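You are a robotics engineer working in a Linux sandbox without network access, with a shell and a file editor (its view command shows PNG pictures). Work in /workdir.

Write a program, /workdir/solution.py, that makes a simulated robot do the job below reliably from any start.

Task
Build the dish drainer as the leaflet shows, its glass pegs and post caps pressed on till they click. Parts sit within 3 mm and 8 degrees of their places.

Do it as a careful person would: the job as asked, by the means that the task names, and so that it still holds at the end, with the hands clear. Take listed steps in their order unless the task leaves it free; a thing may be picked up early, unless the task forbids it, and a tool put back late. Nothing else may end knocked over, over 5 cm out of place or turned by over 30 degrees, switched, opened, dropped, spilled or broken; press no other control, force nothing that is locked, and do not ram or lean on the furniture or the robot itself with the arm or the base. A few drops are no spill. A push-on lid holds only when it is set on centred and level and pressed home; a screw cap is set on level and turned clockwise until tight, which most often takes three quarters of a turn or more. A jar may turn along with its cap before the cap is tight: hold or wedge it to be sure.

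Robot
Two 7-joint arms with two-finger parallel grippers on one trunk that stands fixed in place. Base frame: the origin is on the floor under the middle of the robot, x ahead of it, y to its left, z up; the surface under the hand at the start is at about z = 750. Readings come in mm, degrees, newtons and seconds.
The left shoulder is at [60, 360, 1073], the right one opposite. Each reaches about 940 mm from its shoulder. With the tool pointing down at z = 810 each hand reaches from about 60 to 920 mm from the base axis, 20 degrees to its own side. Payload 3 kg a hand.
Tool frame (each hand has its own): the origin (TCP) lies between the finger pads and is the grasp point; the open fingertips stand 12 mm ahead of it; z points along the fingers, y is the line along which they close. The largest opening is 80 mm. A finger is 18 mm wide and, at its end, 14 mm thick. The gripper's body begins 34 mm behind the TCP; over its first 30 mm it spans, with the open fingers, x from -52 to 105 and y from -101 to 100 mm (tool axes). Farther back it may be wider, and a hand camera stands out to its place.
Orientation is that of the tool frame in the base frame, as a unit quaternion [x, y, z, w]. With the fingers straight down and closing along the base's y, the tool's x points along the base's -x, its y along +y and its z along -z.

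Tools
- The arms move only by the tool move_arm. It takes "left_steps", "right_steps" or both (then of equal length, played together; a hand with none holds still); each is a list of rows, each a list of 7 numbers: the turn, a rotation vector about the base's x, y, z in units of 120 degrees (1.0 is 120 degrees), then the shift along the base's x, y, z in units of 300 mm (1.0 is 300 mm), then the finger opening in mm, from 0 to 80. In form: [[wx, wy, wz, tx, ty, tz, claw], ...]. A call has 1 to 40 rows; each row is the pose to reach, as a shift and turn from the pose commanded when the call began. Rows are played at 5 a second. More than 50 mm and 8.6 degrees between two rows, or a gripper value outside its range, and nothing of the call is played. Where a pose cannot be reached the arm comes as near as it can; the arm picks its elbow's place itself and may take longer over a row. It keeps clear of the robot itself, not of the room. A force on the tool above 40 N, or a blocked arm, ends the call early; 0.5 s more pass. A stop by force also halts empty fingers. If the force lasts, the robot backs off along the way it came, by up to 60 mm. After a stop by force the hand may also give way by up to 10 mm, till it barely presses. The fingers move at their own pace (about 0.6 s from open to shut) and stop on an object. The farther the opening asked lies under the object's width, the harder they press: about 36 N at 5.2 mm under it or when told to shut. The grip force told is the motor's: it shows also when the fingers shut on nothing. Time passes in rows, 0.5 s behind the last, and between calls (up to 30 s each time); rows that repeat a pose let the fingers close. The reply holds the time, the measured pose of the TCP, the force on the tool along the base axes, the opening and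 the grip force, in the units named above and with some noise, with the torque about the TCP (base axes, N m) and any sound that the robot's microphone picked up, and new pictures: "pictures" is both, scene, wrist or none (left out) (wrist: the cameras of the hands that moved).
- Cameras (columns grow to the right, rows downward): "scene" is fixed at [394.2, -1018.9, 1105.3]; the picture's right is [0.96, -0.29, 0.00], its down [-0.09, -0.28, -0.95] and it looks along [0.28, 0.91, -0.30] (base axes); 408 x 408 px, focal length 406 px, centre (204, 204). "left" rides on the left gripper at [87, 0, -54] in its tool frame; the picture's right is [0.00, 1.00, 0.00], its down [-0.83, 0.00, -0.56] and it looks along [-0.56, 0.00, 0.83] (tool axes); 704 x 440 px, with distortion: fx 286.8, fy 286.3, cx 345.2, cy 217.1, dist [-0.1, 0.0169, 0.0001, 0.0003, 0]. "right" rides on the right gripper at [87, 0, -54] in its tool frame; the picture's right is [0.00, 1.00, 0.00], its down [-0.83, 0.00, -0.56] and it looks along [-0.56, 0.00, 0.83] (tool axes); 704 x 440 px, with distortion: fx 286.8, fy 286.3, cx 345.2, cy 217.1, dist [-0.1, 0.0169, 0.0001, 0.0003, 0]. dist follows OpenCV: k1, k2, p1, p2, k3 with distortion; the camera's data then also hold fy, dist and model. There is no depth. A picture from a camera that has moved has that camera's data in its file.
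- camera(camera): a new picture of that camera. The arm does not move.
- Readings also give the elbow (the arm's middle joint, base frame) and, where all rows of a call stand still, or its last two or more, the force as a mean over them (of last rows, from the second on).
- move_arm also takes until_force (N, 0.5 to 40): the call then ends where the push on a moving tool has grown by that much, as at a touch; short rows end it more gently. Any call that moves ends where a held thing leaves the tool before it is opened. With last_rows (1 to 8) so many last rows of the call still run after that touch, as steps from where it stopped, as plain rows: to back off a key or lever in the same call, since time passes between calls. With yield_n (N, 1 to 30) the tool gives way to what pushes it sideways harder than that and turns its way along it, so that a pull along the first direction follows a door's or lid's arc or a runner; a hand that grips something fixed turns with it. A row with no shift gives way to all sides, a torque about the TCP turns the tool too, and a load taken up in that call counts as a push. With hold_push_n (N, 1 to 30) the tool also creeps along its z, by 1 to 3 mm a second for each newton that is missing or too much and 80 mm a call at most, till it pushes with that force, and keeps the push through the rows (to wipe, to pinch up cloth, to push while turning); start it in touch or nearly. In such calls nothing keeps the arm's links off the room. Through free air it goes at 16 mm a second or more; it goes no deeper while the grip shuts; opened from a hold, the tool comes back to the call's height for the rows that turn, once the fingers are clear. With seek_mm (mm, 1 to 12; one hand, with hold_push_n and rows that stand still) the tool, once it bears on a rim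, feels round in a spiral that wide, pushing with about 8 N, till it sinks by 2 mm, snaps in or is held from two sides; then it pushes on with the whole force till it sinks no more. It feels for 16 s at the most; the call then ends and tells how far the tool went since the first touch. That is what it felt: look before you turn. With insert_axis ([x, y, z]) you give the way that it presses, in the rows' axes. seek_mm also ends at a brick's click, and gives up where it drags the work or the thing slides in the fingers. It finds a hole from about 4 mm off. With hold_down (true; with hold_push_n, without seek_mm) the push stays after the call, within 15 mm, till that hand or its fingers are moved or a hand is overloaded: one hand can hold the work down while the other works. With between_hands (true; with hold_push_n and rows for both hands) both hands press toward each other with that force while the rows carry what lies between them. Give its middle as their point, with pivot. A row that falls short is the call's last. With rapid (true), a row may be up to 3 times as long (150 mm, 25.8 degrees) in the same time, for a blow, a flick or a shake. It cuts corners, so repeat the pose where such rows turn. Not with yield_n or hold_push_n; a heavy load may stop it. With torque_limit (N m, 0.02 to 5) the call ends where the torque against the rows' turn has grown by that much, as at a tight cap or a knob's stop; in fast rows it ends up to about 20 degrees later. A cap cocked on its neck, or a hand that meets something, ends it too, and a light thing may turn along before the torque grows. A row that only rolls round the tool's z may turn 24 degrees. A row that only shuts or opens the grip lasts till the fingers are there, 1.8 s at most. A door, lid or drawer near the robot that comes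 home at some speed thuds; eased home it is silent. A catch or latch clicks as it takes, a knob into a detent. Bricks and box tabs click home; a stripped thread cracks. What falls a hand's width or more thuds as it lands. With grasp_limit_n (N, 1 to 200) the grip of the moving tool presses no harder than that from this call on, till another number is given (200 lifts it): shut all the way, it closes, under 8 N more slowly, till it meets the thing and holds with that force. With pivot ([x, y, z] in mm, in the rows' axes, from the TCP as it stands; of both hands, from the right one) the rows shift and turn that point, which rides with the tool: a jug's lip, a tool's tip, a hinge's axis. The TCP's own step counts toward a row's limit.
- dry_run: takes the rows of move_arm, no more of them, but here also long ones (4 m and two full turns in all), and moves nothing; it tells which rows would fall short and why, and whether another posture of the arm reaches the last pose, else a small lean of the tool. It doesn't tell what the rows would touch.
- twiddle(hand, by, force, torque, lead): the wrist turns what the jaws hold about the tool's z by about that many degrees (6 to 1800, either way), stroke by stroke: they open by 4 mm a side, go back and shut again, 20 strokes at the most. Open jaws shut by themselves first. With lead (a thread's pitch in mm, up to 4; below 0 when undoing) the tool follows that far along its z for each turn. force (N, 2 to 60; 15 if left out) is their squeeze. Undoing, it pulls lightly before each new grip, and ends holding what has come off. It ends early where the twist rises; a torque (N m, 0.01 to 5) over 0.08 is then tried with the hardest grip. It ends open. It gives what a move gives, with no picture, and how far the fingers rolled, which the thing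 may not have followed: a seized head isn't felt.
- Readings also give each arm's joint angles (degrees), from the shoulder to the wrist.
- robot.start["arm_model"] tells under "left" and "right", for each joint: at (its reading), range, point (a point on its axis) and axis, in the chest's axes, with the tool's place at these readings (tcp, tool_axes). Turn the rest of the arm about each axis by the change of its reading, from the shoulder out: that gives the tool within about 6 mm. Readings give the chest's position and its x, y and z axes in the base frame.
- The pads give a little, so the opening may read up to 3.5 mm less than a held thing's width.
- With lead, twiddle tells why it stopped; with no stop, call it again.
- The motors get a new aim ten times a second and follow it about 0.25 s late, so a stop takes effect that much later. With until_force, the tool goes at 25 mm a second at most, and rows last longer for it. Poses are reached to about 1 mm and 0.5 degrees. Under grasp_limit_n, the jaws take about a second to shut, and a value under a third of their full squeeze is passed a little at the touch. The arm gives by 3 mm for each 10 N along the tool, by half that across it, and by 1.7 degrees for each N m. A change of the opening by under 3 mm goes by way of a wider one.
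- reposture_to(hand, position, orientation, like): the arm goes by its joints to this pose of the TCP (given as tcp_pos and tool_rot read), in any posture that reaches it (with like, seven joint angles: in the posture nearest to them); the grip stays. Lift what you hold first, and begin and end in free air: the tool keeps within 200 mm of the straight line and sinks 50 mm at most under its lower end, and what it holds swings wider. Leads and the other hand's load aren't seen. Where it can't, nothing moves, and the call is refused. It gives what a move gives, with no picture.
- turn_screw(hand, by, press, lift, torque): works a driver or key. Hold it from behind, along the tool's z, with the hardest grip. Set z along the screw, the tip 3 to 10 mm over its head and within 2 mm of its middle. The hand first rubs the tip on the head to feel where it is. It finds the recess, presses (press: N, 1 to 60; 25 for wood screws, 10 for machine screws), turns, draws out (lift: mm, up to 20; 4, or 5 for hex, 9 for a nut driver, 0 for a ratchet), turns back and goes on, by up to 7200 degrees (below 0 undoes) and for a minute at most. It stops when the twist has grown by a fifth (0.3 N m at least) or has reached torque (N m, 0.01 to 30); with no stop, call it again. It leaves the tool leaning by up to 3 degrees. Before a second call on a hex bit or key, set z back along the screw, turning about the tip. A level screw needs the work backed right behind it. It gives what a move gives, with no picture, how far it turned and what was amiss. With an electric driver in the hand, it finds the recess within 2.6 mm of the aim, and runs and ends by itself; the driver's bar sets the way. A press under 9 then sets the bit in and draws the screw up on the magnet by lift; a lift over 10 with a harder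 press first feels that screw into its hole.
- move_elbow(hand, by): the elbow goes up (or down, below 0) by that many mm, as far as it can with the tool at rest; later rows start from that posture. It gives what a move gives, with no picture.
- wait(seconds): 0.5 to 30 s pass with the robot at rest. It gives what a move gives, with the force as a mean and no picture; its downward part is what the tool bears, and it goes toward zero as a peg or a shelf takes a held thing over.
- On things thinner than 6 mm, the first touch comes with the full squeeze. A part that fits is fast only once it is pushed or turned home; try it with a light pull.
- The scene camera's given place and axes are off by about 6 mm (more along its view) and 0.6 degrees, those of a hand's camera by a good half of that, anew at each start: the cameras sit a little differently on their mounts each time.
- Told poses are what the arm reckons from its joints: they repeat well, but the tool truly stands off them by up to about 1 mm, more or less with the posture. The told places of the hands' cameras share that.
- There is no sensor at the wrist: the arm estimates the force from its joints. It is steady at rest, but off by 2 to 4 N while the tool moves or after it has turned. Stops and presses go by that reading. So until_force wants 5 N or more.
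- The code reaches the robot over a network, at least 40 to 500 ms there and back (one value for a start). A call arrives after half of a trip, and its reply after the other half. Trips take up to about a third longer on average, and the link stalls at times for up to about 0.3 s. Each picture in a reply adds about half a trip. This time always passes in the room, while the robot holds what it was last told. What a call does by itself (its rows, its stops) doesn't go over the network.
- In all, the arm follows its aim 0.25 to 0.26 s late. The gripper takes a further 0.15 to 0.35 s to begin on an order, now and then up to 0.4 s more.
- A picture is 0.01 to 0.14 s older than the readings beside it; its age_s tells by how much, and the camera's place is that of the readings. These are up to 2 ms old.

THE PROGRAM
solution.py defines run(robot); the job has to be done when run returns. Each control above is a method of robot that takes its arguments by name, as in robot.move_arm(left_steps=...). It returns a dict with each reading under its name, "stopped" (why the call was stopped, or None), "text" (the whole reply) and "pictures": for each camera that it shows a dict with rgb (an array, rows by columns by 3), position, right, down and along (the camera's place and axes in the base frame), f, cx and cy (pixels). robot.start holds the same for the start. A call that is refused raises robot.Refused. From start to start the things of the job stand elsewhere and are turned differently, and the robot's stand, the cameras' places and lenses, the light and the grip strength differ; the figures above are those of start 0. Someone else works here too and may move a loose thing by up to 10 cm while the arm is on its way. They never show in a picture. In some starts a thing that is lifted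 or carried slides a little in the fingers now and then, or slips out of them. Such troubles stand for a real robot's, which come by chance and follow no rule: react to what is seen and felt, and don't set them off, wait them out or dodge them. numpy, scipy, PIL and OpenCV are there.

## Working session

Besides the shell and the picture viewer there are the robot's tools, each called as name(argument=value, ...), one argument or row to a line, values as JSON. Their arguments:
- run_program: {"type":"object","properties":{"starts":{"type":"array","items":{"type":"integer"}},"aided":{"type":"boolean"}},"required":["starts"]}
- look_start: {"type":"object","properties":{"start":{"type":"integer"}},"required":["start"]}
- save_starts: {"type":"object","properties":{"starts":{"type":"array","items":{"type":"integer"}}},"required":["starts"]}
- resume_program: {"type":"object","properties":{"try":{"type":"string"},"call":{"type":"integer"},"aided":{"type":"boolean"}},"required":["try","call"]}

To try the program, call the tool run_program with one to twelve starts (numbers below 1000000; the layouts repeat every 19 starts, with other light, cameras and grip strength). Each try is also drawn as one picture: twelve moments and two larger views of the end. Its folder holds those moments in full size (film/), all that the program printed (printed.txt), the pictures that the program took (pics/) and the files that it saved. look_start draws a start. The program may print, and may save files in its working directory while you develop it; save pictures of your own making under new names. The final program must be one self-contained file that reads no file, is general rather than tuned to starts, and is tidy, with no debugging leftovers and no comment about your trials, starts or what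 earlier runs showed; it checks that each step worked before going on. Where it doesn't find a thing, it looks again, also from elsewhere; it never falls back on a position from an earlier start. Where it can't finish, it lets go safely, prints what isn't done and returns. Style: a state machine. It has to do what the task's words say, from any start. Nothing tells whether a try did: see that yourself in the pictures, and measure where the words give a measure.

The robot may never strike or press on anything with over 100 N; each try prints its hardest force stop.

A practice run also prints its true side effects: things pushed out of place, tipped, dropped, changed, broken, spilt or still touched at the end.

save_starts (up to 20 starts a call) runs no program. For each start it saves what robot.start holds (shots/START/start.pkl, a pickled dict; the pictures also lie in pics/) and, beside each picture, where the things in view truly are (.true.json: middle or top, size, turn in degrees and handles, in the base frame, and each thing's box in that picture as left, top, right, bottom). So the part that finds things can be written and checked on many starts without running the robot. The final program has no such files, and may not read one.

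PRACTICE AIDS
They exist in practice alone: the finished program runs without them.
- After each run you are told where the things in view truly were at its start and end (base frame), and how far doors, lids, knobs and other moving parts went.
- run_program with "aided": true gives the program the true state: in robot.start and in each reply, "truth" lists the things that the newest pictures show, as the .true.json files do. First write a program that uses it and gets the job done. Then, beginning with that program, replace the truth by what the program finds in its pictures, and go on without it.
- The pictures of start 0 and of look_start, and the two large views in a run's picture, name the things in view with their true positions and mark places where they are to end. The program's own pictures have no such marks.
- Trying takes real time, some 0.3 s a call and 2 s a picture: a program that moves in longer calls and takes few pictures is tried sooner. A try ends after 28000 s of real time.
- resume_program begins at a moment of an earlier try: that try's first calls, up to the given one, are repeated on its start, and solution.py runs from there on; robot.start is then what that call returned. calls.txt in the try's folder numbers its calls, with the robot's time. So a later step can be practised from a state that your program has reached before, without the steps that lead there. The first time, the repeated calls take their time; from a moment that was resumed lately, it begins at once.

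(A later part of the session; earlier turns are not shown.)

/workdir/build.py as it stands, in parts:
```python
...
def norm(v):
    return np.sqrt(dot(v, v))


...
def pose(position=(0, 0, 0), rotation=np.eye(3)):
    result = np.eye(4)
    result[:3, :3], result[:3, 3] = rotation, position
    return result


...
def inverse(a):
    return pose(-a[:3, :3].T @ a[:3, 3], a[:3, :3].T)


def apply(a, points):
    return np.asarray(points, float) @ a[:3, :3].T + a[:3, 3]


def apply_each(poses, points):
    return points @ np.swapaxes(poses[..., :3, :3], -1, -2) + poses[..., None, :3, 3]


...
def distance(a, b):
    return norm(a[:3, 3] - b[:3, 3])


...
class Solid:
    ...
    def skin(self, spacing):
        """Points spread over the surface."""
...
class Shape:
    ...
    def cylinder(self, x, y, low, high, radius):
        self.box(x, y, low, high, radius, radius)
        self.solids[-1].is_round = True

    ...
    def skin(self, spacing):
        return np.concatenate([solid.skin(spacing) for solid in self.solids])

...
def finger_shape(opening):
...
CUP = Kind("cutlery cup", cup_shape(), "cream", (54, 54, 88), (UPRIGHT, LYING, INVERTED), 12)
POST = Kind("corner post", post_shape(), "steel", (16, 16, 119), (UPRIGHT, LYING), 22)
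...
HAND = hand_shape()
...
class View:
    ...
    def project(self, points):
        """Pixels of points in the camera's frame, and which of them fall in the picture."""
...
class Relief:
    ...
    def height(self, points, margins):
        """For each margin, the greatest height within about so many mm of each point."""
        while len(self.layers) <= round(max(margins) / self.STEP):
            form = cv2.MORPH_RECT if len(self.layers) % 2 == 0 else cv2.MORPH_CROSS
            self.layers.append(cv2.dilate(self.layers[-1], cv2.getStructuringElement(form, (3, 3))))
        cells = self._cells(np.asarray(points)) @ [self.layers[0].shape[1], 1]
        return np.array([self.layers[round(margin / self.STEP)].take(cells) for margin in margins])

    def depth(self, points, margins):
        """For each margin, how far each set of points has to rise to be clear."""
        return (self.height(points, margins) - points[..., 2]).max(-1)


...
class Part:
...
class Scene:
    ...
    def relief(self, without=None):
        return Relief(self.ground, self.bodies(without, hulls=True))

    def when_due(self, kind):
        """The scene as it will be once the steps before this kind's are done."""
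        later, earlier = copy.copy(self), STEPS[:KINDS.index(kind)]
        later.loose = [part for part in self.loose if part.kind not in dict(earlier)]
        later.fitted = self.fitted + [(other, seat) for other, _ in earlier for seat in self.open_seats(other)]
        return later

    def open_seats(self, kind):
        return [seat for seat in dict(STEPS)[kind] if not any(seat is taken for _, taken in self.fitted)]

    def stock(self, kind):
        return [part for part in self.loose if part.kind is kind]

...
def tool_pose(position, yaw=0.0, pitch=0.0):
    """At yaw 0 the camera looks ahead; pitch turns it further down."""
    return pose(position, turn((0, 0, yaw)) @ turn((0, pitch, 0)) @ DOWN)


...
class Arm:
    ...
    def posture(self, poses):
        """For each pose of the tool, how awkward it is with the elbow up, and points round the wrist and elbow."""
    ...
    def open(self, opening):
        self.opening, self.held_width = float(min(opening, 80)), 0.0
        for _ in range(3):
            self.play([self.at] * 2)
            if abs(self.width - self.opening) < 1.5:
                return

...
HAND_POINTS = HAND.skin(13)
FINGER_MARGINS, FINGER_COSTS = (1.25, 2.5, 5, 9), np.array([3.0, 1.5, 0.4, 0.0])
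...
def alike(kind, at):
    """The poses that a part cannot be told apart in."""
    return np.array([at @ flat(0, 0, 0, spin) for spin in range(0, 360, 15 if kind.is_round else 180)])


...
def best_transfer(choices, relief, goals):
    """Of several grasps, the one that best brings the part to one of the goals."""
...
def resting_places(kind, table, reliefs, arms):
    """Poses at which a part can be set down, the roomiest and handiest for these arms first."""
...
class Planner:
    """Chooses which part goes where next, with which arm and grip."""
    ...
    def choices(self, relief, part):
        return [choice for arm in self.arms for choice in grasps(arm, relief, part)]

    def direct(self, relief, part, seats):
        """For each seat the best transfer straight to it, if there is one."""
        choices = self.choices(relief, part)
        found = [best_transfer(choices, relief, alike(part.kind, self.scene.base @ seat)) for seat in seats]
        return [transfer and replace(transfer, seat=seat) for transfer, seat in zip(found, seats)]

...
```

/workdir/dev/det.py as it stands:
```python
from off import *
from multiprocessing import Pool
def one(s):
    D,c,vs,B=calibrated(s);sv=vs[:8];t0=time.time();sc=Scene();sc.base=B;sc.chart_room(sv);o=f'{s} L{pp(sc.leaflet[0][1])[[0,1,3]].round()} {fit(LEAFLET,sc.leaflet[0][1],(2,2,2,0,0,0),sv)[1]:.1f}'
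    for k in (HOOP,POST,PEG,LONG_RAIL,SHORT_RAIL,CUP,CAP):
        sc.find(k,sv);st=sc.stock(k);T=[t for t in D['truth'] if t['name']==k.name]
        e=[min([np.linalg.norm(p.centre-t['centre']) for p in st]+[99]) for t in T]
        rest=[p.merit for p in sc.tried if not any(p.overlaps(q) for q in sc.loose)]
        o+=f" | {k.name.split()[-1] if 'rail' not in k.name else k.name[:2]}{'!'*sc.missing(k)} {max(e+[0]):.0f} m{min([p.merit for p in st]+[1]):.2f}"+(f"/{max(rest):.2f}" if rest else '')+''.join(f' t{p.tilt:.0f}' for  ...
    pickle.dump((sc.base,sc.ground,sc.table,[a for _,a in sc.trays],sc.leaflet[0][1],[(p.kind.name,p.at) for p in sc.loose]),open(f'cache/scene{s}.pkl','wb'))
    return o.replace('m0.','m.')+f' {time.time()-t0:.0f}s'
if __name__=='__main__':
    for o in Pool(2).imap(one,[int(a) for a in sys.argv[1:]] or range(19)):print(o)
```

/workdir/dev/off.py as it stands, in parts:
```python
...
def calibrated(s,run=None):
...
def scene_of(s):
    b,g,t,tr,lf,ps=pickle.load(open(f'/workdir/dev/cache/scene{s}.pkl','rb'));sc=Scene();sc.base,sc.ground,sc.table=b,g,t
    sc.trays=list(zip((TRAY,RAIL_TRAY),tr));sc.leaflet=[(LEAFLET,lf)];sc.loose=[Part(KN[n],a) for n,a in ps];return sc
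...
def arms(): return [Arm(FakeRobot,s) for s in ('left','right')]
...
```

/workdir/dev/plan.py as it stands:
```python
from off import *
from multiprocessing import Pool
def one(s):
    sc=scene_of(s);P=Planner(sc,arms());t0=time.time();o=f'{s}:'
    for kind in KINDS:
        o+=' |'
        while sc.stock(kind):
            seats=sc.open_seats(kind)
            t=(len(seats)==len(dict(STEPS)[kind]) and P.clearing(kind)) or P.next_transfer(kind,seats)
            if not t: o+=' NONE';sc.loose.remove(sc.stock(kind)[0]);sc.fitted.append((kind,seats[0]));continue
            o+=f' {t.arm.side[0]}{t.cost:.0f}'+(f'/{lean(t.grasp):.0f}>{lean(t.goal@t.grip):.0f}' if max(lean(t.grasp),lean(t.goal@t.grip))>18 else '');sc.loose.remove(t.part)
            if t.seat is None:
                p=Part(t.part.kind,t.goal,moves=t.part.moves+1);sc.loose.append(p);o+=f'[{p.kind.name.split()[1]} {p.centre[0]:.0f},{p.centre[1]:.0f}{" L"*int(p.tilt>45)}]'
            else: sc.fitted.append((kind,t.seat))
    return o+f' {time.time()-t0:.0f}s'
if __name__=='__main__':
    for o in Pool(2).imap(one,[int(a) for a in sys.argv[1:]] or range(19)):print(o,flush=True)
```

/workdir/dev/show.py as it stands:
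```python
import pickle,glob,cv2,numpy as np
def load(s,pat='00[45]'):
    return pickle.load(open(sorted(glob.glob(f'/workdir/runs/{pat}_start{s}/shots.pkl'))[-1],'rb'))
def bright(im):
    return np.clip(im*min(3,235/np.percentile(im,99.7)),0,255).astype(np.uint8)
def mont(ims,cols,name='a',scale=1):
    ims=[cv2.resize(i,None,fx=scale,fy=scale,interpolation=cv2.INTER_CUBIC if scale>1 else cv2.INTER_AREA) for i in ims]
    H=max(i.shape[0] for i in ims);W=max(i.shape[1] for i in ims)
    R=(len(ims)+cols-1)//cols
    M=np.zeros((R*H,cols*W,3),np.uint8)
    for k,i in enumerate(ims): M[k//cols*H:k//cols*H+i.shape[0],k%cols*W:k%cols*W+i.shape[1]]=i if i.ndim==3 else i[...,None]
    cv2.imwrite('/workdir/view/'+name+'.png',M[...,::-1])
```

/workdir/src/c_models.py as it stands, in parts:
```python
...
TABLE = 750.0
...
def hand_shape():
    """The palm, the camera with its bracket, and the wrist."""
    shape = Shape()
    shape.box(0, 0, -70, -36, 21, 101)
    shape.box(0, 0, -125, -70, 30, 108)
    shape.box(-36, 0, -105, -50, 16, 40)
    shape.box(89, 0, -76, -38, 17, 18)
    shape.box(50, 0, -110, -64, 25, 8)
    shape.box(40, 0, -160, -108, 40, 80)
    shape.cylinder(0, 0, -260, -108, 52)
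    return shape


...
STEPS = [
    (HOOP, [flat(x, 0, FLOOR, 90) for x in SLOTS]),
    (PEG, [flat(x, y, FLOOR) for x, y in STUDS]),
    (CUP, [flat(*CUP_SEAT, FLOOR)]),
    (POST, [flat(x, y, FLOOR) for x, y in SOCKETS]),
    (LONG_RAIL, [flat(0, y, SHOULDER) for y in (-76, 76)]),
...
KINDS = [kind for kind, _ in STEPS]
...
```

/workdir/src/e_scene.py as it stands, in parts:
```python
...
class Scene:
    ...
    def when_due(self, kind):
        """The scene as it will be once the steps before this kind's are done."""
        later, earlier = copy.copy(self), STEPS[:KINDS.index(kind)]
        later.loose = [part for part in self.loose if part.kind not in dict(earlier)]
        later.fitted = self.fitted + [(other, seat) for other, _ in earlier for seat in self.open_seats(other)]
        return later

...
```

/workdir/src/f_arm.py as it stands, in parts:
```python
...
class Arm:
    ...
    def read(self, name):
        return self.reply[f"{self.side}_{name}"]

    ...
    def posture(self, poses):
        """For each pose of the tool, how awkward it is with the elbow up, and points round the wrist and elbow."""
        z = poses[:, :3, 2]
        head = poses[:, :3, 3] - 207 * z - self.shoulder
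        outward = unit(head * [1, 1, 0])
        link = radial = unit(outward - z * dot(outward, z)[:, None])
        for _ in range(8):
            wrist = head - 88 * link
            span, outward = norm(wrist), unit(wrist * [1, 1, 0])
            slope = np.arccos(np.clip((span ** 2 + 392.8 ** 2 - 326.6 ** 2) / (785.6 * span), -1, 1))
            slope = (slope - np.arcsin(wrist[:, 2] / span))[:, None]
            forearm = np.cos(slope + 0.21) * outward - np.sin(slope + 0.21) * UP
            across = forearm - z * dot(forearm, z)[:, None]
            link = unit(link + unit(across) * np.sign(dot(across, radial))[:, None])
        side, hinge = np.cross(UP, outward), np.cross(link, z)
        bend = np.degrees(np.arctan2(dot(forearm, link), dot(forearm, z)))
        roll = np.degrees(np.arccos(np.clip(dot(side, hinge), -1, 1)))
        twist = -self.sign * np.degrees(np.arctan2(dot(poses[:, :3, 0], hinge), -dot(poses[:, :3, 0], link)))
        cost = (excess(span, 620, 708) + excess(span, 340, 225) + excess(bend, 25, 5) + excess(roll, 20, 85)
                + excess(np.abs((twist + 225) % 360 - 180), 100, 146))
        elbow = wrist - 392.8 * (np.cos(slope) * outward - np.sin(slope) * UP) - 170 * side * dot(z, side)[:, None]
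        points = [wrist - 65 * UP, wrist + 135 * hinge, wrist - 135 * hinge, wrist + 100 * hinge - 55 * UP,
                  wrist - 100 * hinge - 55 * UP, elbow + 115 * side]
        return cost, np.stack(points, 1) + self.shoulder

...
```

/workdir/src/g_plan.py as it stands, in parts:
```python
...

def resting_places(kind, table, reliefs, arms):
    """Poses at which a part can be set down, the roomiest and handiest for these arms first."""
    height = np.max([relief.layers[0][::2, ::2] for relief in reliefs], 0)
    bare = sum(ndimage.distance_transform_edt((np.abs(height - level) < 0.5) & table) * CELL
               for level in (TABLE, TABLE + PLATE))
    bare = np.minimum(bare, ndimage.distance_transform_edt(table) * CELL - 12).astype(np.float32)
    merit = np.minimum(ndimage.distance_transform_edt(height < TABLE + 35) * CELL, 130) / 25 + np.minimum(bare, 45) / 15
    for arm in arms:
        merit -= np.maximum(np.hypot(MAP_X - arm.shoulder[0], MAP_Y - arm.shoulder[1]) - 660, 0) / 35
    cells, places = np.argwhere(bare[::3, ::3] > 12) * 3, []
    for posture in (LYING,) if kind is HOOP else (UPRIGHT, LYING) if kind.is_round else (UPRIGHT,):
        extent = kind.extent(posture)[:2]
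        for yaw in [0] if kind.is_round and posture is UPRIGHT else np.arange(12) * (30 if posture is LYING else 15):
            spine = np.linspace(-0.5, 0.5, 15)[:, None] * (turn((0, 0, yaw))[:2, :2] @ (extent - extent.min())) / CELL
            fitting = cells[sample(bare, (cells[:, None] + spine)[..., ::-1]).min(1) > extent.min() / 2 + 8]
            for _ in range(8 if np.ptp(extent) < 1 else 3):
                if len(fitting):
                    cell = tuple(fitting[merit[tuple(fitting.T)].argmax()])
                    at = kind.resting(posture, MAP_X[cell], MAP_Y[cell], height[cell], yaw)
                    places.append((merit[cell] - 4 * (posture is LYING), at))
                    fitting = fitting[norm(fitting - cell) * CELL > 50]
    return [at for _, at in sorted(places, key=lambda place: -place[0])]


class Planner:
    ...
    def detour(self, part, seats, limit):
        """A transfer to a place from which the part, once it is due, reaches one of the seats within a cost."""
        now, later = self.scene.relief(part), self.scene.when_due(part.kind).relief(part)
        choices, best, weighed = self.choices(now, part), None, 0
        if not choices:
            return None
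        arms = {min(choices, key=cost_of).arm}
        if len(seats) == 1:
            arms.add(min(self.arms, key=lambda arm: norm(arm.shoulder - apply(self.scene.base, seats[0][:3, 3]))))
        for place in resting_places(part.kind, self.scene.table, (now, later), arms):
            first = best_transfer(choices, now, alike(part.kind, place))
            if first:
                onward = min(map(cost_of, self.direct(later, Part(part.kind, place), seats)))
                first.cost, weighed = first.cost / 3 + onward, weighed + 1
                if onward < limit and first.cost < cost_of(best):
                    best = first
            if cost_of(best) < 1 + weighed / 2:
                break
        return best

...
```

```bash
cd /workdir/dev && sed -i 's/sc.base,sc.ground,sc.table=b,g,t/sc.base,sc.ground,sc.table=b,np.where(g<800,np.minimum(g,775),g),t/' off.py && cat > t.py <<'E'
from off import *
s=12;K=CUP
sc=scene_of(s).when_due(K);A=arms();part=sc.stock(K)[0];rel=sc.relief(part)
print([p.centre for p in sc.stock(POST)])
for z in (44,74):
  for yaw in (77,-103):
    for pitch in (-15,0,15,30,45):
        T=np.array([tool_pose(apply(part.at,(0,0,z)),yaw,pitch)]);c,j=A[0].posture(T)
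        hp=apply_each(T,HAND_POINTS)[0];d=rel.height(hp,[6])[0]-hp[:,2]
        print(z,yaw,pitch,c,rel.depth(j,[12])[0],d.max().round(),HAND_POINTS[d.argmax()],rel.depth(apply_each(T,finger_shape(70).skin(5)),FINGER_MARGINS).T)
s=11;sc=scene_of(s).when_due(K);part=sc.stock(K)[0];rel=sc.relief(part);P=Planner(sc,A);ch=P.choices(rel,part)
for a in resting_places(K,sc.table,(rel,),A[:1])[8:26]:
    t=best_transfer(ch,rel,alike(K,a))
    if t: print(a[:3,3],a[:3,2],t.cost,P.direct(rel,Part(K,a),sc.open_seats(K)))
E
OMP_NUM_THREADS=1 timeout 550 python t.py
```

```text
[array([600.08, 507.25, 817.52]), array([651.63, 501.58, 817.5 ]), array([548.39, 513.04, 817.54]), array([496.67, 518.85, 817.52])]
44 77 -15 [0.95] [55.92] 91.0 [106. -18. -38.] [[-13.21 -13.21 -13.21 -13.21]]
44 77 0 [0.] [71.52] -37.0 [ -21. -101.  -36.] [[-14.48 -14.48 -14.48 -14.48]]
44 77 15 [0.] [75.61] 1747.0 [ -52.      0.   -248.31] [[-13.21 -13.21 -13.21 -13.21]]
44 77 30 [0.] [1836.73] 1876.0 [ -52.      0.   -143.08] [[-12.84 -12.84 -12.84 -12.84]]
44 77 45 [0.19] [1861.36] 1936.0 [ -52.     17.14 -105.  ] [[-13.33 -13.33 -13.33 -13.33]]
44 -103 -15 [0.] [75.61] 1964.0 [106. -18. -38.] [[-13.21 -13.21 -13.21 -13.21]]
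44 -103 0 [0.] [71.52] 116.0 [  45.71  -80.   -108.  ] [[-14.48 -14.48 -14.48 -14.48]]
44 -103 15 [0.24] [55.92] 98.0 [  80.  -80. -108.] [[-13.21 -13.21 -13.21 -13.21]]
44 -103 30 [1.35] [-127.7] 1.0 [ -48.28  -19.31 -143.08] [[-12.84 -12.84 -12.84 -12.84]]
44 -103 45 [inf] [-120.64] 63.0 [ -52.     17.14 -105.  ] [[-13.33 -13.33 -13.33  -7.84]]
74 77 -15 [0.64] [1744.28] 183.0 [-21.    88.38 -36.  ] [[-13.21 -13.21 -13.21 -13.21]]
74 77 0 [0.] [1766.52] 188.0 [-21.    75.75 -36.  ] [[-14.48 -14.48 -14.48 -14.48]]
74 77 15 [0.] [1775.45] 1886.0 [ -52.     28.57 -105.  ] [[-13.21 -13.21 -13.21 -13.21]]
74 77 30 [0.] [1836.7] 1947.0 [-52.  40. -61.] [[-12.84 -12.84 -12.84 -12.84]]
74 77 45 [0.59] [1862.52] 1967.0 [-52.    17.14 -61.  ] [[-13.33 -13.33 -13.33 -13.33]]
74 -103 -15 [0.] [1775.45] 1964.0 [106. -18. -38.] [[-13.21 -13.21 -13.21 -13.21]]
74 -103 0 [0.] [1766.52] 1936.0 [ 83.33 -18.   -38.  ] [[-14.48 -14.48 -14.48 -14.48]]
74 -103 15 [0.16] [1744.28] 1912.0 [ 94.67 -18.   -38.  ] [[-13.21 -13.21 -13.21 -13.21]]
74 -103 30 [1.27] [-123.28] 90.0 [  80.  -80. -108.] [[-12.84 -12.84 -12.84 -12.84]]
74 -103 45 [inf] [-117.09] 25.0 [ -48.28  -19.31 -154.77] [[-13.33 -13.33 -13.33 -13.33]]
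[507.5 119.  777. ] [ 0. -1.  0.] 3.125570419077345 [Transfer(cost=np.float64(8.300908337228423), arm=<off.Arm object at 0x7fad2b007770>, part=Part(kind=Kind(name='cutlery cup', shape=<off.Shape object at 0x7fad299582d0>, colour='cream', size=(54, 54, 88), postures=(array([[1., 0., 0., 0.],
       [0., 1., 0., 0.],
       [0., 0., 1., 0.],
       [0., 0., 0., 1.]]), array([[ 1.,  0.,  0.,  0.],
       [ 0.,  0., -1.,  0.],
       [ 0.,  1.,  0.,  0.],
       [ 0.,  0.,  0.,  1.]]), array([[ 1.,  0.,  0.,  0.],
       [ 0., -1., -0.,  0.],
       [ 0.,  0., -1.,  0.],
       [ 0.,  0.,  0.,  1.]])), depth=12, clicks=False), at=array([[  1. ,   0. ,   0. , 507.5],
       [  0. ,   0. ,  -1. , 119. ],
       [  0. ,   1. ,   0. , 777. ],
       [  0. ,   0. ,   0. ,   1. ]]), merit=0.0, moves=0, failed=()), grasp=array([[ -0.  ,   1.  ,   0.  , 507.5 ],
       [  0.71,  -0.  ,   0.71,  38.  ],
       [  0.71,   0.  ,  -0.71, 779.34],
       [  0.  ,   0.  ,   0.  ,   1.  ]]), grip=array([[ 0.  ,  1.  , -0.  ,  0.  ],
       [ 0.71, -0.  , -0.71,  2.34],
       [-0.71,  0.  , -0.71, 81.  ],
       [ 0.  ,  0.  ,  0.  ,  1.  ]]), width=54, opening=70, goal=array([[  0.73,   0.69,   0.  , 711.32],
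       [ -0.69,   0.73,   0.  ,  59.78],
       [  0.  ,   0.  ,   1.  , 759.85],
       [  0.  ,   0.  ,   0.  ,   1.  ]]), seat=array([[ 1. ,  0. ,  0. , 88. ],
       [ 0. ,  1. ,  0. , 25.9],
       [ 0. ,  0. ,  1. , 10. ],
       [ 0. ,  0. ,  0. ,  1. ]]))]
[507.5  31.  777. ] [0. 1. 0.] 4.285525851494282 [Transfer(cost=np.float64(8.750010929309875), arm=<off.Arm object at 0x7fad345dc050>, part=Part(kind=Kind(name='cutlery cup', shape=<off.Shape object at 0x7fad299582d0>, colour='cream', size=(54, 54, 88), postures=(array([[1., 0., 0., 0.],
       [0., 1., 0., 0.],
       [0., 0., 1., 0.],
       [0., 0., 0., 1.]]), array([[ 1.,  0.,  0.,  0.],
       [ 0.,  0., -1.,  0.],
       [ 0.,  1.,  0.,  0.],
       [ 0.,  0.,  0.,  1.]]), array([[ 1.,  0.,  0.,  0.],
       [ 0., -1., -0.,  0.],
       [ 0.,  0., -1.,  0.],
       [ 0.,  0.,  0.,  1.]])), depth=12, clicks=False), at=array([[ -1. ,  -0. ,   0. , 507.5],
       [  0. ,  -0. ,   1. ,  31. ],
       [  0. ,   1. ,   0. , 777. ],
       [  0. ,   0. ,   0. ,   1. ]]), merit=0.0, moves=0, failed=()), grasp=array([[  0.  ,  -1.  ,  -0.  , 507.5 ],
       [ -0.71,   0.  ,  -0.71, 112.  ],
       [  0.71,   0.  ,  -0.71, 777.  ],
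       [  0.  ,   0.  ,   0.  ,   1.  ]]), grip=array([[ 0.  ,  1.  , -0.  , -0.  ],
       [ 0.71, -0.  , -0.71, -0.  ],
       [-0.71, -0.  , -0.71, 81.  ],
       [ 0.  ,  0.  ,  0.  ,  1.  ]]), width=54, opening=70, goal=array([[ -0.96,   0.28,   0.  , 711.32],
       [ -0.28,  -0.96,   0.  ,  59.78],
       [  0.  ,   0.  ,   1.  , 759.85],
       [  0.  ,   0.  ,   0.  ,   1.  ]]), seat=array([[ 1. ,  0. ,  0. , 88. ],
       [ 0. ,  1. ,  0. , 25.9],
       [ 0. ,  0. ,  1. , 10. ],
       [ 0. ,  0. ,  0. ,  1. ]]))]
[507.5 171.5 777. ] [ 0. -1.  0.] 3.2339850055033583 [Transfer(cost=np.float64(8.298440065946155), arm=<off.Arm object at 0x7fad2b007770>, part=Part(kind=Kind(name='cutlery cup', shape=<off.Shape object at 0x7fad299582d0>, colour='cream', size=(54, 54, 88), postures=(array([[1., 0., 0., 0.],
       [0., 1., 0., 0.],
       [0., 0., 1., 0.],
       [0., 0., 0., 1.]]), array([[ 1.,  0.,  0.,  0.],
       [ 0.,  0., -1.,  0.],
       [ 0.,  1.,  0.,  0.],
       [ 0.,  0.,  0.,  1.]]), array([[ 1.,  0.,  0.,  0.],
       [ 0., -1., -0.,  0.],
       [ 0.,  0., -1.,  0.],
       [ 0.,  0.,  0.,  1.]])), depth=12, clicks=False), at=array([[  1. ,   0. ,   0. , 507.5],
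       [  0. ,   0. ,  -1. , 171.5],
       [  0. ,   1. ,   0. , 777. ],
       [  0. ,   0. ,   0. ,   1. ]]), merit=0.0, moves=0, failed=()), grasp=array([[ -0.  ,   1.  ,   0.  , 507.5 ],
       [  0.71,  -0.  ,   0.71,  90.5 ],
       [  0.71,   0.  ,  -0.71, 777.  ],
       [  0.  ,   0.  ,   0.  ,   1.  ]]), grip=array([[ 0.  ,  1.  , -0.  , -0.  ],
       [ 0.71, -0.  , -0.71,  0.  ],
       [-0.71,  0.  , -0.71, 81.  ],
       [ 0.  ,  0.  ,  0.  ,  1.  ]]), width=54, opening=70, goal=array([[  0.73,   0.69,   0.  , 711.32],
       [ -0.69,   0.73,   0.  ,  59.78],
       [  0.  ,   0.  ,   1.  , 759.85],
       [  0.  ,   0.  ,   0.  ,   1.  ]]), seat=array([[ 1. ,  0. ,  0. , 88. ],
       [ 0. ,  1. ,  0. , 25.9],
       [ 0. ,  0. ,  1. , 10. ],
       [ 0. ,  0. ,  0. ,  1. ]]))]
[507.5  83.5 777. ] [0. 1. 0.] 4.66564975650623 [Transfer(cost=np.float64(10.18135295354503), arm=<off.Arm object at 0x7fad2b007770>, part=Part(kind=Kind(name='cutlery cup', shape=<off.Shape object at 0x7fad299582d0>, colour='cream', size=(54, 54, 88), postures=(array([[1., 0., 0., 0.],
       [0., 1., 0., 0.],
       [0., 0., 1., 0.],
       [0., 0., 0., 1.]]), array([[ 1.,  0.,  0.,  0.],
       [ 0.,  0., -1.,  0.],
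       [ 0.,  1.,  0.,  0.],
       [ 0.,  0.,  0.,  1.]]), array([[ 1.,  0.,  0.,  0.],
       [ 0., -1., -0.,  0.],
       [ 0.,  0., -1.,  0.],
       [ 0.,  0.,  0.,  1.]])), depth=12, clicks=False), at=array([[ -1. ,  -0. ,   0. , 507.5],
       [  0. ,  -0. ,   1. ,  83.5],
       [  0. ,   1. ,   0. , 777. ],
       [  0. ,   0. ,   0. ,   1. ]]), merit=0.0, moves=0, failed=()), grasp=array([[  0.  ,  -1.  ,  -0.  , 507.5 ],
       [ -0.71,   0.  ,  -0.71, 164.5 ],
       [  0.71,   0.  ,  -0.71, 777.  ],
       [  0.  ,   0.  ,   0.  ,   1.  ]]), grip=array([[ 0.  ,  1.  , -0.  , -0.  ],
       [ 0.71, -0.  , -0.71,  0.  ],
       [-0.71, -0.  , -0.71, 81.  ],
       [ 0.  ,  0.  ,  0.  ,  1.  ]]), width=54, opening=70, goal=array([[  0.73,   0.69,   0.  , 711.32],
       [ -0.69,   0.73,   0.  ,  59.78],
       [  0.  ,   0.  ,   1.  , 759.85],
       [  0.  ,   0.  ,   0.  ,   1.  ]]), seat=array([[ 1. ,  0. ,  0. , 88. ],
       [ 0. ,  1. ,  0. , 25.9],
       [ 0. ,  0. ,  1. , 10. ],
       [ 0. ,  0. ,  0. ,  1. ]]))]
[507.5 314.  777. ] [ 0. -1.  0.] 3.360467806897005 [Transfer(cost=np.float64(6.765739483484624), arm=<off.Arm object at 0x7fad2b007770>, part=Part(kind=Kind(name='cutlery cup', shape=<off.Shape object at 0x7fad299582d0>, colour='cream', size=(54, 54, 88), postures=(array([[1., 0., 0., 0.],
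       [0., 1., 0., 0.],
       [0., 0., 1., 0.],
       [0., 0., 0., 1.]]), array([[ 1.,  0.,  0.,  0.],
       [ 0.,  0., -1.,  0.],
       [ 0.,  1.,  0.,  0.],
       [ 0.,  0.,  0.,  1.]]), array([[ 1.,  0.,  0.,  0.],
       [ 0., -1., -0.,  0.],
       [ 0.,  0., -1.,  0.],
       [ 0.,  0.,  0.,  1.]])), depth=12, clicks=False), at=array([[  1. ,   0. ,   0. , 507.5],
       [  0. ,   0. ,  -1. , 314. ],
       [  0. ,   1. ,   0. , 777. ],
       [  0. ,   0. ,   0. ,   1. ]]), merit=0.0, moves=0, failed=()), grasp=array([[ -0.  ,   1.  ,   0.  , 507.5 ],
       [  0.5 ,  -0.  ,   0.87, 233.  ],
       [  0.87,   0.  ,  -0.5 , 777.  ],
       [  0.  ,   0.  ,   0.  ,   1.  ]]), grip=array([[ 0.  ,  1.  , -0.  , -0.  ],
       [ 0.87, -0.  , -0.5 , -0.  ],
       [-0.5 , -0.  , -0.87, 81.  ],
       [ 0.  ,  0.  ,  0.  ,  1.  ]]), width=54, opening=70, goal=array([[  0.73,   0.69,   0.  , 711.32],
       [ -0.69,   0.73,   0.  ,  59.78],
       [  0.  ,   0.  ,   1.  , 759.85],
       [  0.  ,   0.  ,   0.  ,   1.  ]]), seat=array([[ 1. ,  0. ,  0. , 88. ],
       [ 0. ,  1. ,  0. , 25.9],
       [ 0. ,  0. ,  1. , 10. ],
       [ 0. ,  0. ,  0. ,  1. ]]))]
[507.5 226.  777. ] [0. 1. 0.] 3.6590216489228142 [Transfer(cost=np.float64(10.69742594680474), arm=<off.Arm object at 0x7fad2b007770>, part=Part(kind=Kind(name='cutlery cup', shape=<off.Shape object at 0x7fad299582d0>, colour='cream', size=(54, 54, 88), postures=(array([[1., 0., 0., 0.],
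       [0., 1., 0., 0.],
       [0., 0., 1., 0.],
       [0., 0., 0., 1.]]), array([[ 1.,  0.,  0.,  0.],
       [ 0.,  0., -1.,  0.],
       [ 0.,  1.,  0.,  0.],
       [ 0.,  0.,  0.,  1.]]), array([[ 1.,  0.,  0.,  0.],
       [ 0., -1., -0.,  0.],
       [ 0.,  0., -1.,  0.],
       [ 0.,  0.,  0.,  1.]])), depth=12, clicks=False), at=array([[ -1. ,  -0. ,   0. , 507.5],
       [  0. ,  -0. ,   1. , 226. ],
       [  0. ,   1. ,   0. , 777. ],
       [  0. ,   0. ,   0. ,   1. ]]), merit=0.0, moves=0, failed=()), grasp=array([[  0.  ,  -1.  ,  -0.  , 507.5 ],
       [ -0.71,   0.  ,  -0.71, 307.  ],
       [  0.71,   0.  ,  -0.71, 777.  ],
       [  0.  ,   0.  ,   0.  ,   1.  ]]), grip=array([[ 0.  ,  1.  , -0.  ,  0.  ],
       [ 0.71, -0.  , -0.71, -0.  ],
       [-0.71, -0.  , -0.71, 81.  ],
       [ 0.  ,  0.  ,  0.  ,  1.  ]]), width=54, opening=70, goal=array([[  0.73,   0.69,   0.  , 711.32],
       [ -0.69,   0.73,   0.  ,  59.78],
       [  0.  ,   0.  ,   1.  , 759.85],
       [  0.  ,   0.  ,   0.  ,   1.  ]]), seat=array([[ 1. ,  0. ,  0. , 88. ],
       [ 0. ,  1. ,  0. , 25.9],
       [ 0. ,  0. ,  1. , 10. ],
       [ 0. ,  0. ,  0. ,  1. ]]))]
[476.89 299.5  777.  ] [ 0.87 -0.5   0.  ] 2.693887773572947 [None]
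[476.89 255.5  777.  ] [0.87 0.5  0.  ] 2.697377828574183 [None]
[553.11 255.5  777.  ] [-0.87  0.5   0.  ] 4.987254587900054 [None]
[553.11 299.5  777.  ] [-0.87 -0.5   0.  ] 3.2045922332634658 [Transfer(cost=np.float64(8.512861382408973), arm=<off.Arm object at 0x7fad345dc050>, part=Part(kind=Kind(name='cutlery cup', shape=<off.Shape object at 0x7fad299582d0>, colour='cream', size=(54, 54, 88), postures=(array([[1., 0., 0., 0.],
       [0., 1., 0., 0.],
       [0., 0., 1., 0.],
       [0., 0., 0., 1.]]), array([[ 1.,  0.,  0.,  0.],
       [ 0.,  0., -1.,  0.],
       [ 0.,  1.,  0.,  0.],
       [ 0.,  0.,  0.,  1.]]), array([[ 1.,  0.,  0.,  0.],
       [ 0., -1., -0.,  0.],
       [ 0.,  0., -1.,  0.],
       [ 0.,  0.,  0.,  1.]])), depth=12, clicks=False), at=array([[  0.5 ,   0.  ,  -0.87, 553.11],
       [ -0.87,   0.  ,  -0.5 , 299.5 ],
       [  0.  ,   1.  ,   0.  , 777.  ],
       [  0.  ,   0.  ,   0.  ,   1.  ]]), merit=0.0, moves=0, failed=()), grasp=array([[  0.61,   0.5 ,   0.61, 482.96],
       [  0.35,  -0.87,   0.35, 259.  ],
       [  0.71,  -0.  ,  -0.71, 777.  ],
       [  0.  ,   0.  ,   0.  ,   1.  ]]), grip=array([[ 0.  ,  1.  , -0.  ,  0.  ],
       [ 0.71, -0.  , -0.71,  0.  ],
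       [-0.71,  0.  , -0.71, 81.  ],
       [ 0.  ,  0.  ,  0.  ,  1.  ]]), width=54, opening=70, goal=array([[ -0.96,   0.28,   0.  , 711.32],
       [ -0.28,  -0.96,   0.  ,  59.78],
       [  0.  ,   0.  ,   1.  , 759.85],
       [  0.  ,   0.  ,   0.  ,   1.  ]]), seat=array([[ 1. ,  0. ,  0. , 88. ],
       [ 0. ,  1. ,  0. , 25.9],
       [ 0. ,  0. ,  1. , 10. ],
       [ 0. ,  0. ,  0. ,  1. ]]))]
[476.89 104.5  777.  ] [ 0.87 -0.5   0.  ] 2.9275540008134775 [None]
[476.89  60.5  777.  ] [0.87 0.5  0.  ] 2.7196051428048786 [None]
[493.    44.39 777.  ] [0.5  0.87 0.  ] 3.559169186000616 [None]
[553.11  60.5  777.  ] [-0.87  0.5   0.  ] 3.556239912971381 [Transfer(cost=np.float64(6.19892980114151), arm=<off.Arm object at 0x7fad345dc050>, part=Part(kind=Kind(name='cutlery cup', shape=<off.Shape object at 0x7fad299582d0>, colour='cream', size=(54, 54, 88), postures=(array([[1., 0., 0., 0.],
       [0., 1., 0., 0.],
       [0., 0., 1., 0.],
       [0., 0., 0., 1.]]), array([[ 1.,  0.,  0.,  0.],
       [ 0.,  0., -1.,  0.],
       [ 0.,  1.,  0.,  0.],
       [ 0.,  0.,  0.,  1.]]), array([[ 1.,  0.,  0.,  0.],
       [ 0., -1., -0.,  0.],
       [ 0.,  0., -1.,  0.],
       [ 0.,  0.,  0.,  1.]])), depth=12, clicks=False), at=array([[ -0.5 ,   0.  ,  -0.87, 553.11],
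       [ -0.87,  -0.  ,   0.5 ,  60.5 ],
       [  0.  ,   1.  ,   0.  , 777.  ],
       [  0.  ,   0.  ,   0.  ,   1.  ]]), merit=0.0, moves=0, failed=()), grasp=array([[  0.43,  -0.5 ,   0.75, 489.02],
       [ -0.25,  -0.87,  -0.43,  97.5 ],
       [  0.87,  -0.  ,  -0.5 , 777.  ],
       [  0.  ,   0.  ,   0.  ,   1.  ]]), grip=array([[ 0.  ,  1.  , -0.  , -0.  ],
       [ 0.87, -0.  , -0.5 ,  0.  ],
       [-0.5 ,  0.  , -0.87, 74.  ],
       [ 0.  ,  0.  ,  0.  ,  1.  ]]), width=54, opening=70, goal=array([[ -0.97,  -0.23,   0.  , 711.32],
       [  0.23,  -0.97,   0.  ,  59.78],
       [  0.  ,   0.  ,   1.  , 759.85],
       [  0.  ,   0.  ,   0.  ,   1.  ]]), seat=array([[ 1. ,  0. ,  0. , 88. ],
       [ 0. ,  1. ,  0. , 25.9],
       [ 0. ,  0. ,  1. , 10. ],
       [ 0. ,  0. ,  0. ,  1. ]]))]
[553.11 104.5  777.  ] [-0.87 -0.5   0.  ] 2.960219914874775 [Transfer(cost=np.float64(10.174169343891212), arm=<off.Arm object at 0x7fad2b007770>, part=Part(kind=Kind(name='cutlery cup', shape=<off.Shape object at 0x7fad299582d0>, colour='cream', size=(54, 54, 88), postures=(array([[1., 0., 0., 0.],
       [0., 1., 0., 0.],
       [0., 0., 1., 0.],
       [0., 0., 0., 1.]]), array([[ 1.,  0.,  0.,  0.],
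       [ 0.,  0., -1.,  0.],
       [ 0.,  1.,  0.,  0.],
       [ 0.,  0.,  0.,  1.]]), array([[ 1.,  0.,  0.,  0.],
       [ 0., -1., -0.,  0.],
       [ 0.,  0., -1.,  0.],
       [ 0.,  0.,  0.,  1.]])), depth=12, clicks=False), at=array([[  0.5 ,   0.  ,  -0.87, 553.11],
       [ -0.87,   0.  ,  -0.5 , 104.5 ],
       [  0.  ,   1.  ,   0.  , 777.  ],
       [  0.  ,   0.  ,   0.  ,   1.  ]]), merit=0.0, moves=0, failed=()), grasp=array([[  0.61,   0.5 ,   0.61, 482.96],
       [  0.35,  -0.87,   0.35,  64.  ],
       [  0.71,  -0.  ,  -0.71, 777.  ],
       [  0.  ,   0.  ,   0.  ,   1.  ]]), grip=array([[ 0.  ,  1.  , -0.  ,  0.  ],
       [ 0.71, -0.  , -0.71,  0.  ],
       [-0.71,  0.  , -0.71, 81.  ],
       [ 0.  ,  0.  ,  0.  ,  1.  ]]), width=54, opening=70, goal=array([[  0.73,   0.69,   0.  , 711.32],
       [ -0.69,   0.73,   0.  ,  59.78],
       [  0.  ,   0.  ,   1.  , 759.85],
       [  0.  ,   0.  ,   0.  ,   1.  ]]), seat=array([[ 1. ,  0. ,  0. , 88. ],
       [ 0. ,  1. ,  0. , 25.9],
       [ 0. ,  0. ,  1. , 10. ],
       [ 0. ,  0. ,  0. ,  1. ]]))]
[537.   120.61 777.  ] [-0.5  -0.87  0.  ] 3.324899853274875 [Transfer(cost=np.float64(7.090505834536719), arm=<off.Arm object at 0x7fad2b007770>, part=Part(kind=Kind(name='cutlery cup', shape=<off.Shape object at 0x7fad299582d0>, colour='cream', size=(54, 54, 88), postures=(array([[1., 0., 0., 0.],
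       [0., 1., 0., 0.],
       [0., 0., 1., 0.],
       [0., 0., 0., 1.]]), array([[ 1.,  0.,  0.,  0.],
       [ 0.,  0., -1.,  0.],
       [ 0.,  1.,  0.,  0.],
       [ 0.,  0.,  0.,  1.]]), array([[ 1.,  0.,  0.,  0.],
       [ 0., -1., -0.,  0.],
       [ 0.,  0., -1.,  0.],
       [ 0.,  0.,  0.,  1.]])), depth=12, clicks=False), at=array([[  0.87,   0.  ,  -0.5 , 537.  ],
       [ -0.5 ,   0.  ,  -0.87, 120.61],
       [  0.  ,   1.  ,   0.  , 777.  ],
       [  0.  ,   0.  ,   0.  ,   1.  ]]), merit=0.0, moves=0, failed=()), grasp=array([[  0.25,   0.87,   0.43, 500.  ],
       [  0.43,  -0.5 ,   0.75,  56.52],
       [  0.87,  -0.  ,  -0.5 , 778.78],
       [  0.  ,   0.  ,   0.  ,   1.  ]]), grip=array([[ 0.  ,  1.  , -0.  , -0.  ],
       [ 0.87, -0.  , -0.5 ,  1.78],
       [-0.5 ,  0.  , -0.87, 74.  ],
       [ 0.  ,  0.  ,  0.  ,  1.  ]]), width=54, opening=70, goal=array([[  0.73,   0.69,   0.  , 711.32],
       [ -0.69,   0.73,   0.  ,  59.78],
       [  0.  ,   0.  ,   1.  , 759.85],
       [  0.  ,   0.  ,   0.  ,   1.  ]]), seat=array([[ 1. ,  0. ,  0. , 88. ],
       [ 0. ,  1. ,  0. , 25.9],
       [ 0. ,  0. ,  1. , 10. ],
       [ 0. ,  0. ,  0. ,  1. ]]))]
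[493.   128.11 777.  ] [ 0.5  -0.87  0.  ] 2.9530368364804502 [None]
[537.    51.89 777.  ] [-0.5   0.87  0.  ] 4.795950688952919 [Transfer(cost=np.float64(5.896123682226868), arm=<off.Arm object at 0x7fad345dc050>, part=Part(kind=Kind(name='cutlery cup', shape=<off.Shape object at 0x7fad299582d0>, colour='cream', size=(54, 54, 88), postures=(array([[1., 0., 0., 0.],
       [0., 1., 0., 0.],
       [0., 0., 1., 0.],
       [0., 0., 0., 1.]]), array([[ 1.,  0.,  0.,  0.],
       [ 0.,  0., -1.,  0.],
       [ 0.,  1.,  0.,  0.],
       [ 0.,  0.,  0.,  1.]]), array([[ 1.,  0.,  0.,  0.],
       [ 0., -1., -0.,  0.],
       [ 0.,  0., -1.,  0.],
       [ 0.,  0.,  0.,  1.]])), depth=12, clicks=False), at=array([[ -0.87,   0.  ,  -0.5 , 537.  ],
       [ -0.5 ,  -0.  ,   0.87,  51.89],
       [  0.  ,   1.  ,   0.  , 777.  ],
       [  0.  ,   0.  ,   0.  ,   1.  ]]), merit=0.0, moves=0, failed=()), grasp=array([[  0.25,  -0.87,   0.43, 500.  ],
       [ -0.43,  -0.5 ,  -0.75, 115.98],
       [  0.87,  -0.  ,  -0.5 , 777.  ],
       [  0.  ,   0.  ,   0.  ,   1.  ]]), grip=array([[ 0.  ,  1.  , -0.  ,  0.  ],
       [ 0.87, -0.  , -0.5 ,  0.  ],
       [-0.5 , -0.  , -0.87, 74.  ],
       [ 0.  ,  0.  ,  0.  ,  1.  ]]), width=54, opening=70, goal=array([[ -0.97,  -0.23,   0.  , 711.32],
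       [  0.23,  -0.97,   0.  ,  59.78],
       [  0.  ,   0.  ,   1.  , 759.85],
       [  0.  ,   0.  ,   0.  ,   1.  ]]), seat=array([[ 1. ,  0. ,  0. , 88. ],
       [ 0. ,  1. ,  0. , 25.9],
       [ 0. ,  0. ,  1. , 10. ],
       [ 0. ,  0. ,  0. ,  1. ]]))]
```

```bash
cd /workdir/dev && cat > t.py <<'E'
from off import *
D,c,vs,B=calibrated(5);v=[x for x in vs if x.tag=='arm'][0]
A=arms();T=tool_pose([560,250,980]);j=A[0].posture(np.array([T]))[1][0]
im=np.ascontiguousarray(bright(v.rgb))
im=cv2.resize(im,None,fx=2,fy=2,interpolation=cv2.INTER_CUBIC)
for P,col in ((j,(255,0,0)),(apply(T,HAND.skin(60)),(0,0,255))):
    for p in v.project(apply(inverse(v.eye),P))[0]*2: cv2.circle(im,tuple(int(x) for x in p),3 if col[0] else 1,col,-1)
mont([im[:700,300:1100]],1);print(j)
E
OMP_NUM_THREADS=1 timeout 550 python t.py
```

```text
[[ 474.04  268.86 1122.  ]
 [ 502.97  400.72 1187.  ]
 [ 445.12  136.99 1187.  ]
 [ 495.47  366.53 1132.  ]
 [ 452.62  171.18 1132.  ]
 [ 169.01  453.5  1387.94]]
```

View /workdir/view/a.png

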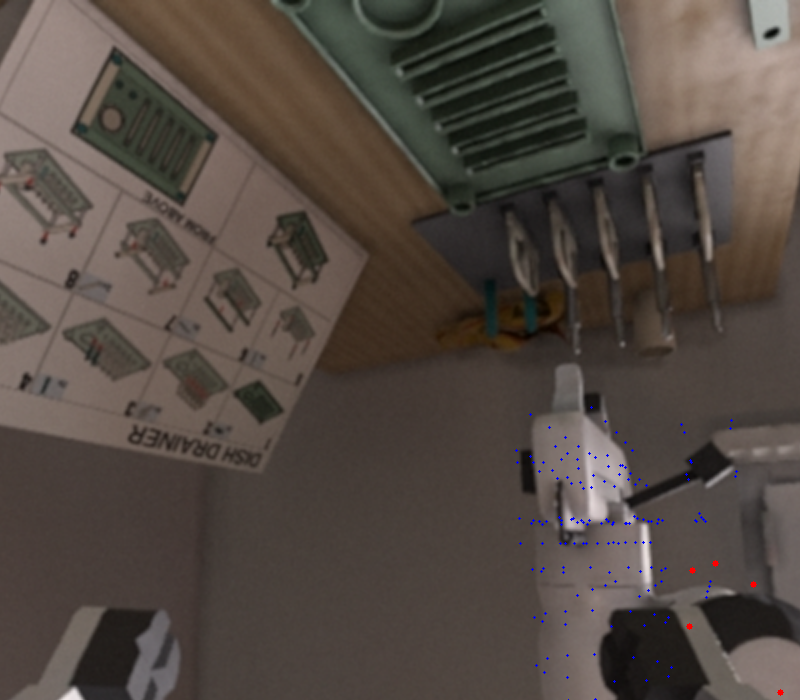

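```bash
cd /workdir/dev && cat > t.py <<'E'
from off import *
ims=[]
for s in range(19):
    st=pickle.load(open(f'/workdir/shots/{s}/start.pkl','rb'));p=st['pictures']['scene']
    Rm=np.array([p['right'],p['down'],p['along']])
    for h in ('right','left'):
        T=pose(st[h+'_tcp_pos'],Rotation.from_quat(st[h+'_tool_rot']).as_matrix())
        pr=lambda X:(lambda q:q[...,:2]/q[...,2:]*p['f']+[p['cx'],p['cy']])((apply(T,X)-p['position'])@Rm.T)
        a,b=pr((0,0,-260)),pr((0,0,10))
        if a[1]>-5 and 60<a[0]<370:
            k=260/(b[1]-a[1]);M=np.array([[k,0,190-k*a[0]],[0,k,20-k*a[1]]]);im=cv2.warpAffine(bright(p['rgb']),M,(300,300),flags=cv2.INTER_CUBIC)
            for u in pr(HAND.skin(1000))@M[:,:2].T+M[:,2]: cv2.circle(im,tuple(int(x) for x in u),1,(255,0,0),-1)
            d=T[:3,3]-p['position'];ims.append((k,s,h,round(np.degrees(np.arctan2(d[1],d[0]))),im))
ims.sort(key=lambda x:x[0]);print([x[1:4] for x in ims]);mont([x[-1] for x in ims[:8]],4)
E
OMP_NUM_THREADS=1 timeout 550 python t.py
```

```text
[(8, 'right', 70), (7, 'right', 59), (12, 'right', 66), (9, 'left', 74), (5, 'left', 75), (12, 'left', 73), (14, 'left', 58), (10, 'left', 79), (0, 'left', 82), (16, 'left', 71)]
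```

View /workdir/view/a.png

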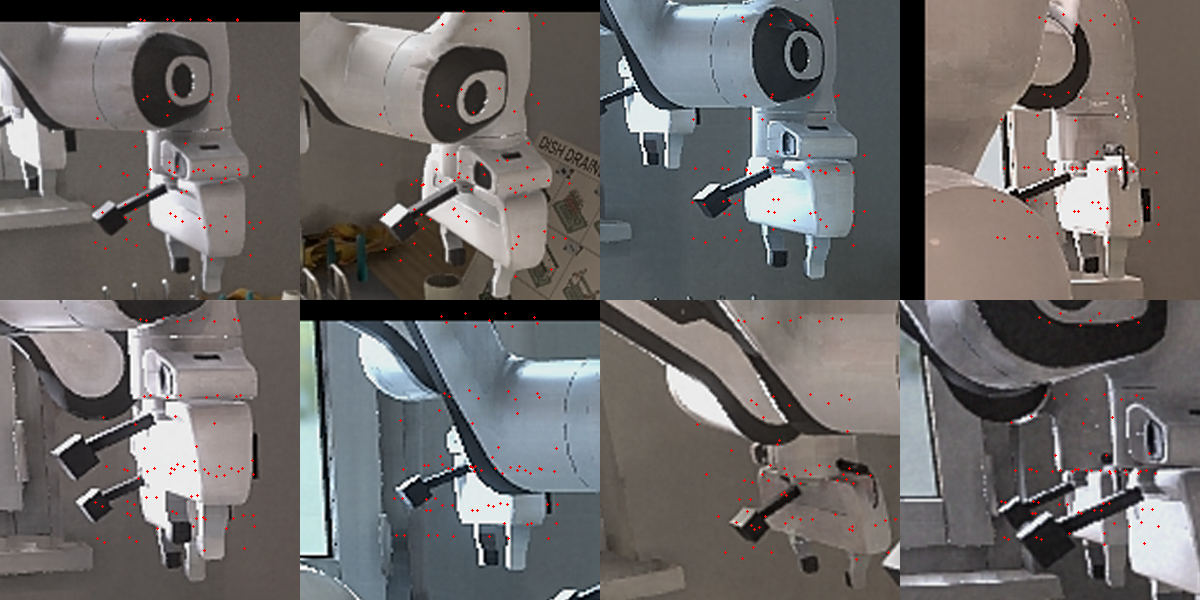

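```bash
cd /workdir && python - <<'E'
p='src/c_models.py';s=open(p).read()
s=s.replace("shape.box(40, 0, -160, -108, 40, 80)","shape.box(0, 0, -155, -108, 36, 90)").replace("shape.cylinder(0, 0, -260, -108, 52)","shape.cylinder(0, 0, -260, -108, 48)").replace("shape.box(-36, 0, -105, -50, 16, 40)","shape.box(-36, 0, -95, -50, 16, 40)")
open(p,'w').write(s)
p='src/f_arm.py';s=open(p).read()
s=s.replace('''        points = [wrist - 65 * UP, wrist + 135 * hinge, wrist - 135 * hinge, wrist + 100 * hinge - 55 * UP,
                  wrist - 100 * hinge - 55 * UP, elbow + 115 * side]
''','''        points = [wrist + self.sign * out * hinge - drop * UP for out in (-135, -60, 0, 65) for drop in (0, 58)]
        points += [elbow + 115 * side, (elbow + wrist) / 2 + 75 * side]
''')
open(p,'w').write(s)
p='src/g_plan.py';s=open(p).read()
s=s.replace('''def resting_places(kind, table, reliefs, arms):
    """Poses at which a part can be set down, the roomiest and handiest for these arms first."""''','''def resting_places(kind, table, reliefs, crews):
    """Poses at which a part can be set down, the roomiest first that an arm of each crew reaches well."""''')
s=s.replace('''    for arm in arms:
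        merit -= np.maximum(np.hypot(MAP_X - arm.shoulder[0], MAP_Y - arm.shoulder[1]) - 660, 0) / 35
''','''    for arms in crews:
        span = np.min([np.hypot(MAP_X - arm.shoulder[0], MAP_Y - arm.shoulder[1]) for arm in arms], 0)
        merit -= np.maximum(span - 660, 0) / 35
''')
s=s.replace('''        arms = {min(choices, key=cost_of).arm}
        if len(seats) == 1:
            arms.add(min(self.arms, key=lambda arm: norm(arm.shoulder - apply(self.scene.base, seats[0][:3, 3]))))
        for place in resting_places(part.kind, self.scene.table, (now, later), arms):''','''        givers = {choice.arm for choice in choices if choice.cost < min(map(cost_of, choices)) + 1.5}
        takers = {min(self.arms, key=lambda arm: distance(pose(arm.shoulder), self.scene.base @ at)) for at in seats}
        for place in resting_places(part.kind, self.scene.table, (now, later), (givers, takers)):''')
s=s.replace("    merit = np.minimum(ndimage.distance_transform_edt(height < TABLE + 35) * CELL, 130) / 25 + np.minimum(bare, 45) / 15\n","    room = ndimage.distance_transform_edt(height < TABLE + 35) * CELL\n    merit = np.minimum(room, 130) / 25 + np.minimum(bare, 45) / 15\n")
open(p,'w').write(s)
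p='src/e_scene.py';s=open(p).read()
s=s.replace('''        """The scene as it will be once the steps before this kind's are done."""
        later, earlier = copy.copy(self), STEPS[:KINDS.index(kind)]
        later.loose = [part for part in self.loose if part.kind not in dict(earlier)]
        later.fitted = self.fitted + [(other, seat) for other, _ in earlier for seat in self.open_seats(other)]''','''        """The scene as it will be once the steps before this kind's are done."""
        later, earlier = copy.copy(self), KINDS[:KINDS.index(kind)]
        later.loose = [part for part in self.loose if part.kind not in earlier]
        later.fitted = self.fitted + [(other, seat) for other in earlier for seat in self.open_seats(other)]''')
open(p,'w').write(s)
E
cd dev; OMP_NUM_THREADS=1 timeout 570 python plan.py 8 11 12 18 4 5
```

```text
8: | l1 l4 l4 l4 l4 | l1 l0 | l3 | l2 l0 l0 l0 | l1 l1 | l4 r0 | r2/30>30[cap 522,-105] l6/30>30 r2 l1 r0 42s
11: | r2[rail 508,128] l1[cap 665,615] l1 l4 l4 l4 l4 | l1 l0 | NONE | l1 l0 l0 l0 | r1 NONE | r1 l0 | r6/30>30 r4 l2 l0 35s
12: | r3[rail 462,128] r1[cap 470,-142] l1 l4 l4 l4 l4 | l1 l0 | l8[cup 470,308 L] r7/45>45 | l0 l0 l0 l0 | r2 l1 | l2 r0 | r2 l0 l0 30s
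18: | l5[rail 882,472] l1[cap 612,608] l2 l4 l4 l4 l4 | l1 l0 | r0 | l0 l0 l0 l0 | l4 r1 | r0 l0 | r4 r2 r0 l0 29s
4: | l2 r4 r5 r3 r3 | l1 l0 | l1 | r2 l0 l0 l0 | r2 r1 | r1 r1 | r1 r1 r0 r0 18s
5: | l2 l4 l4 l4 l5 | l1 l0 | l5/30>30 | l0 l0 l0 l0 | l1 r1 | r1 l0 | l3 r1 r1 r1 24s
```

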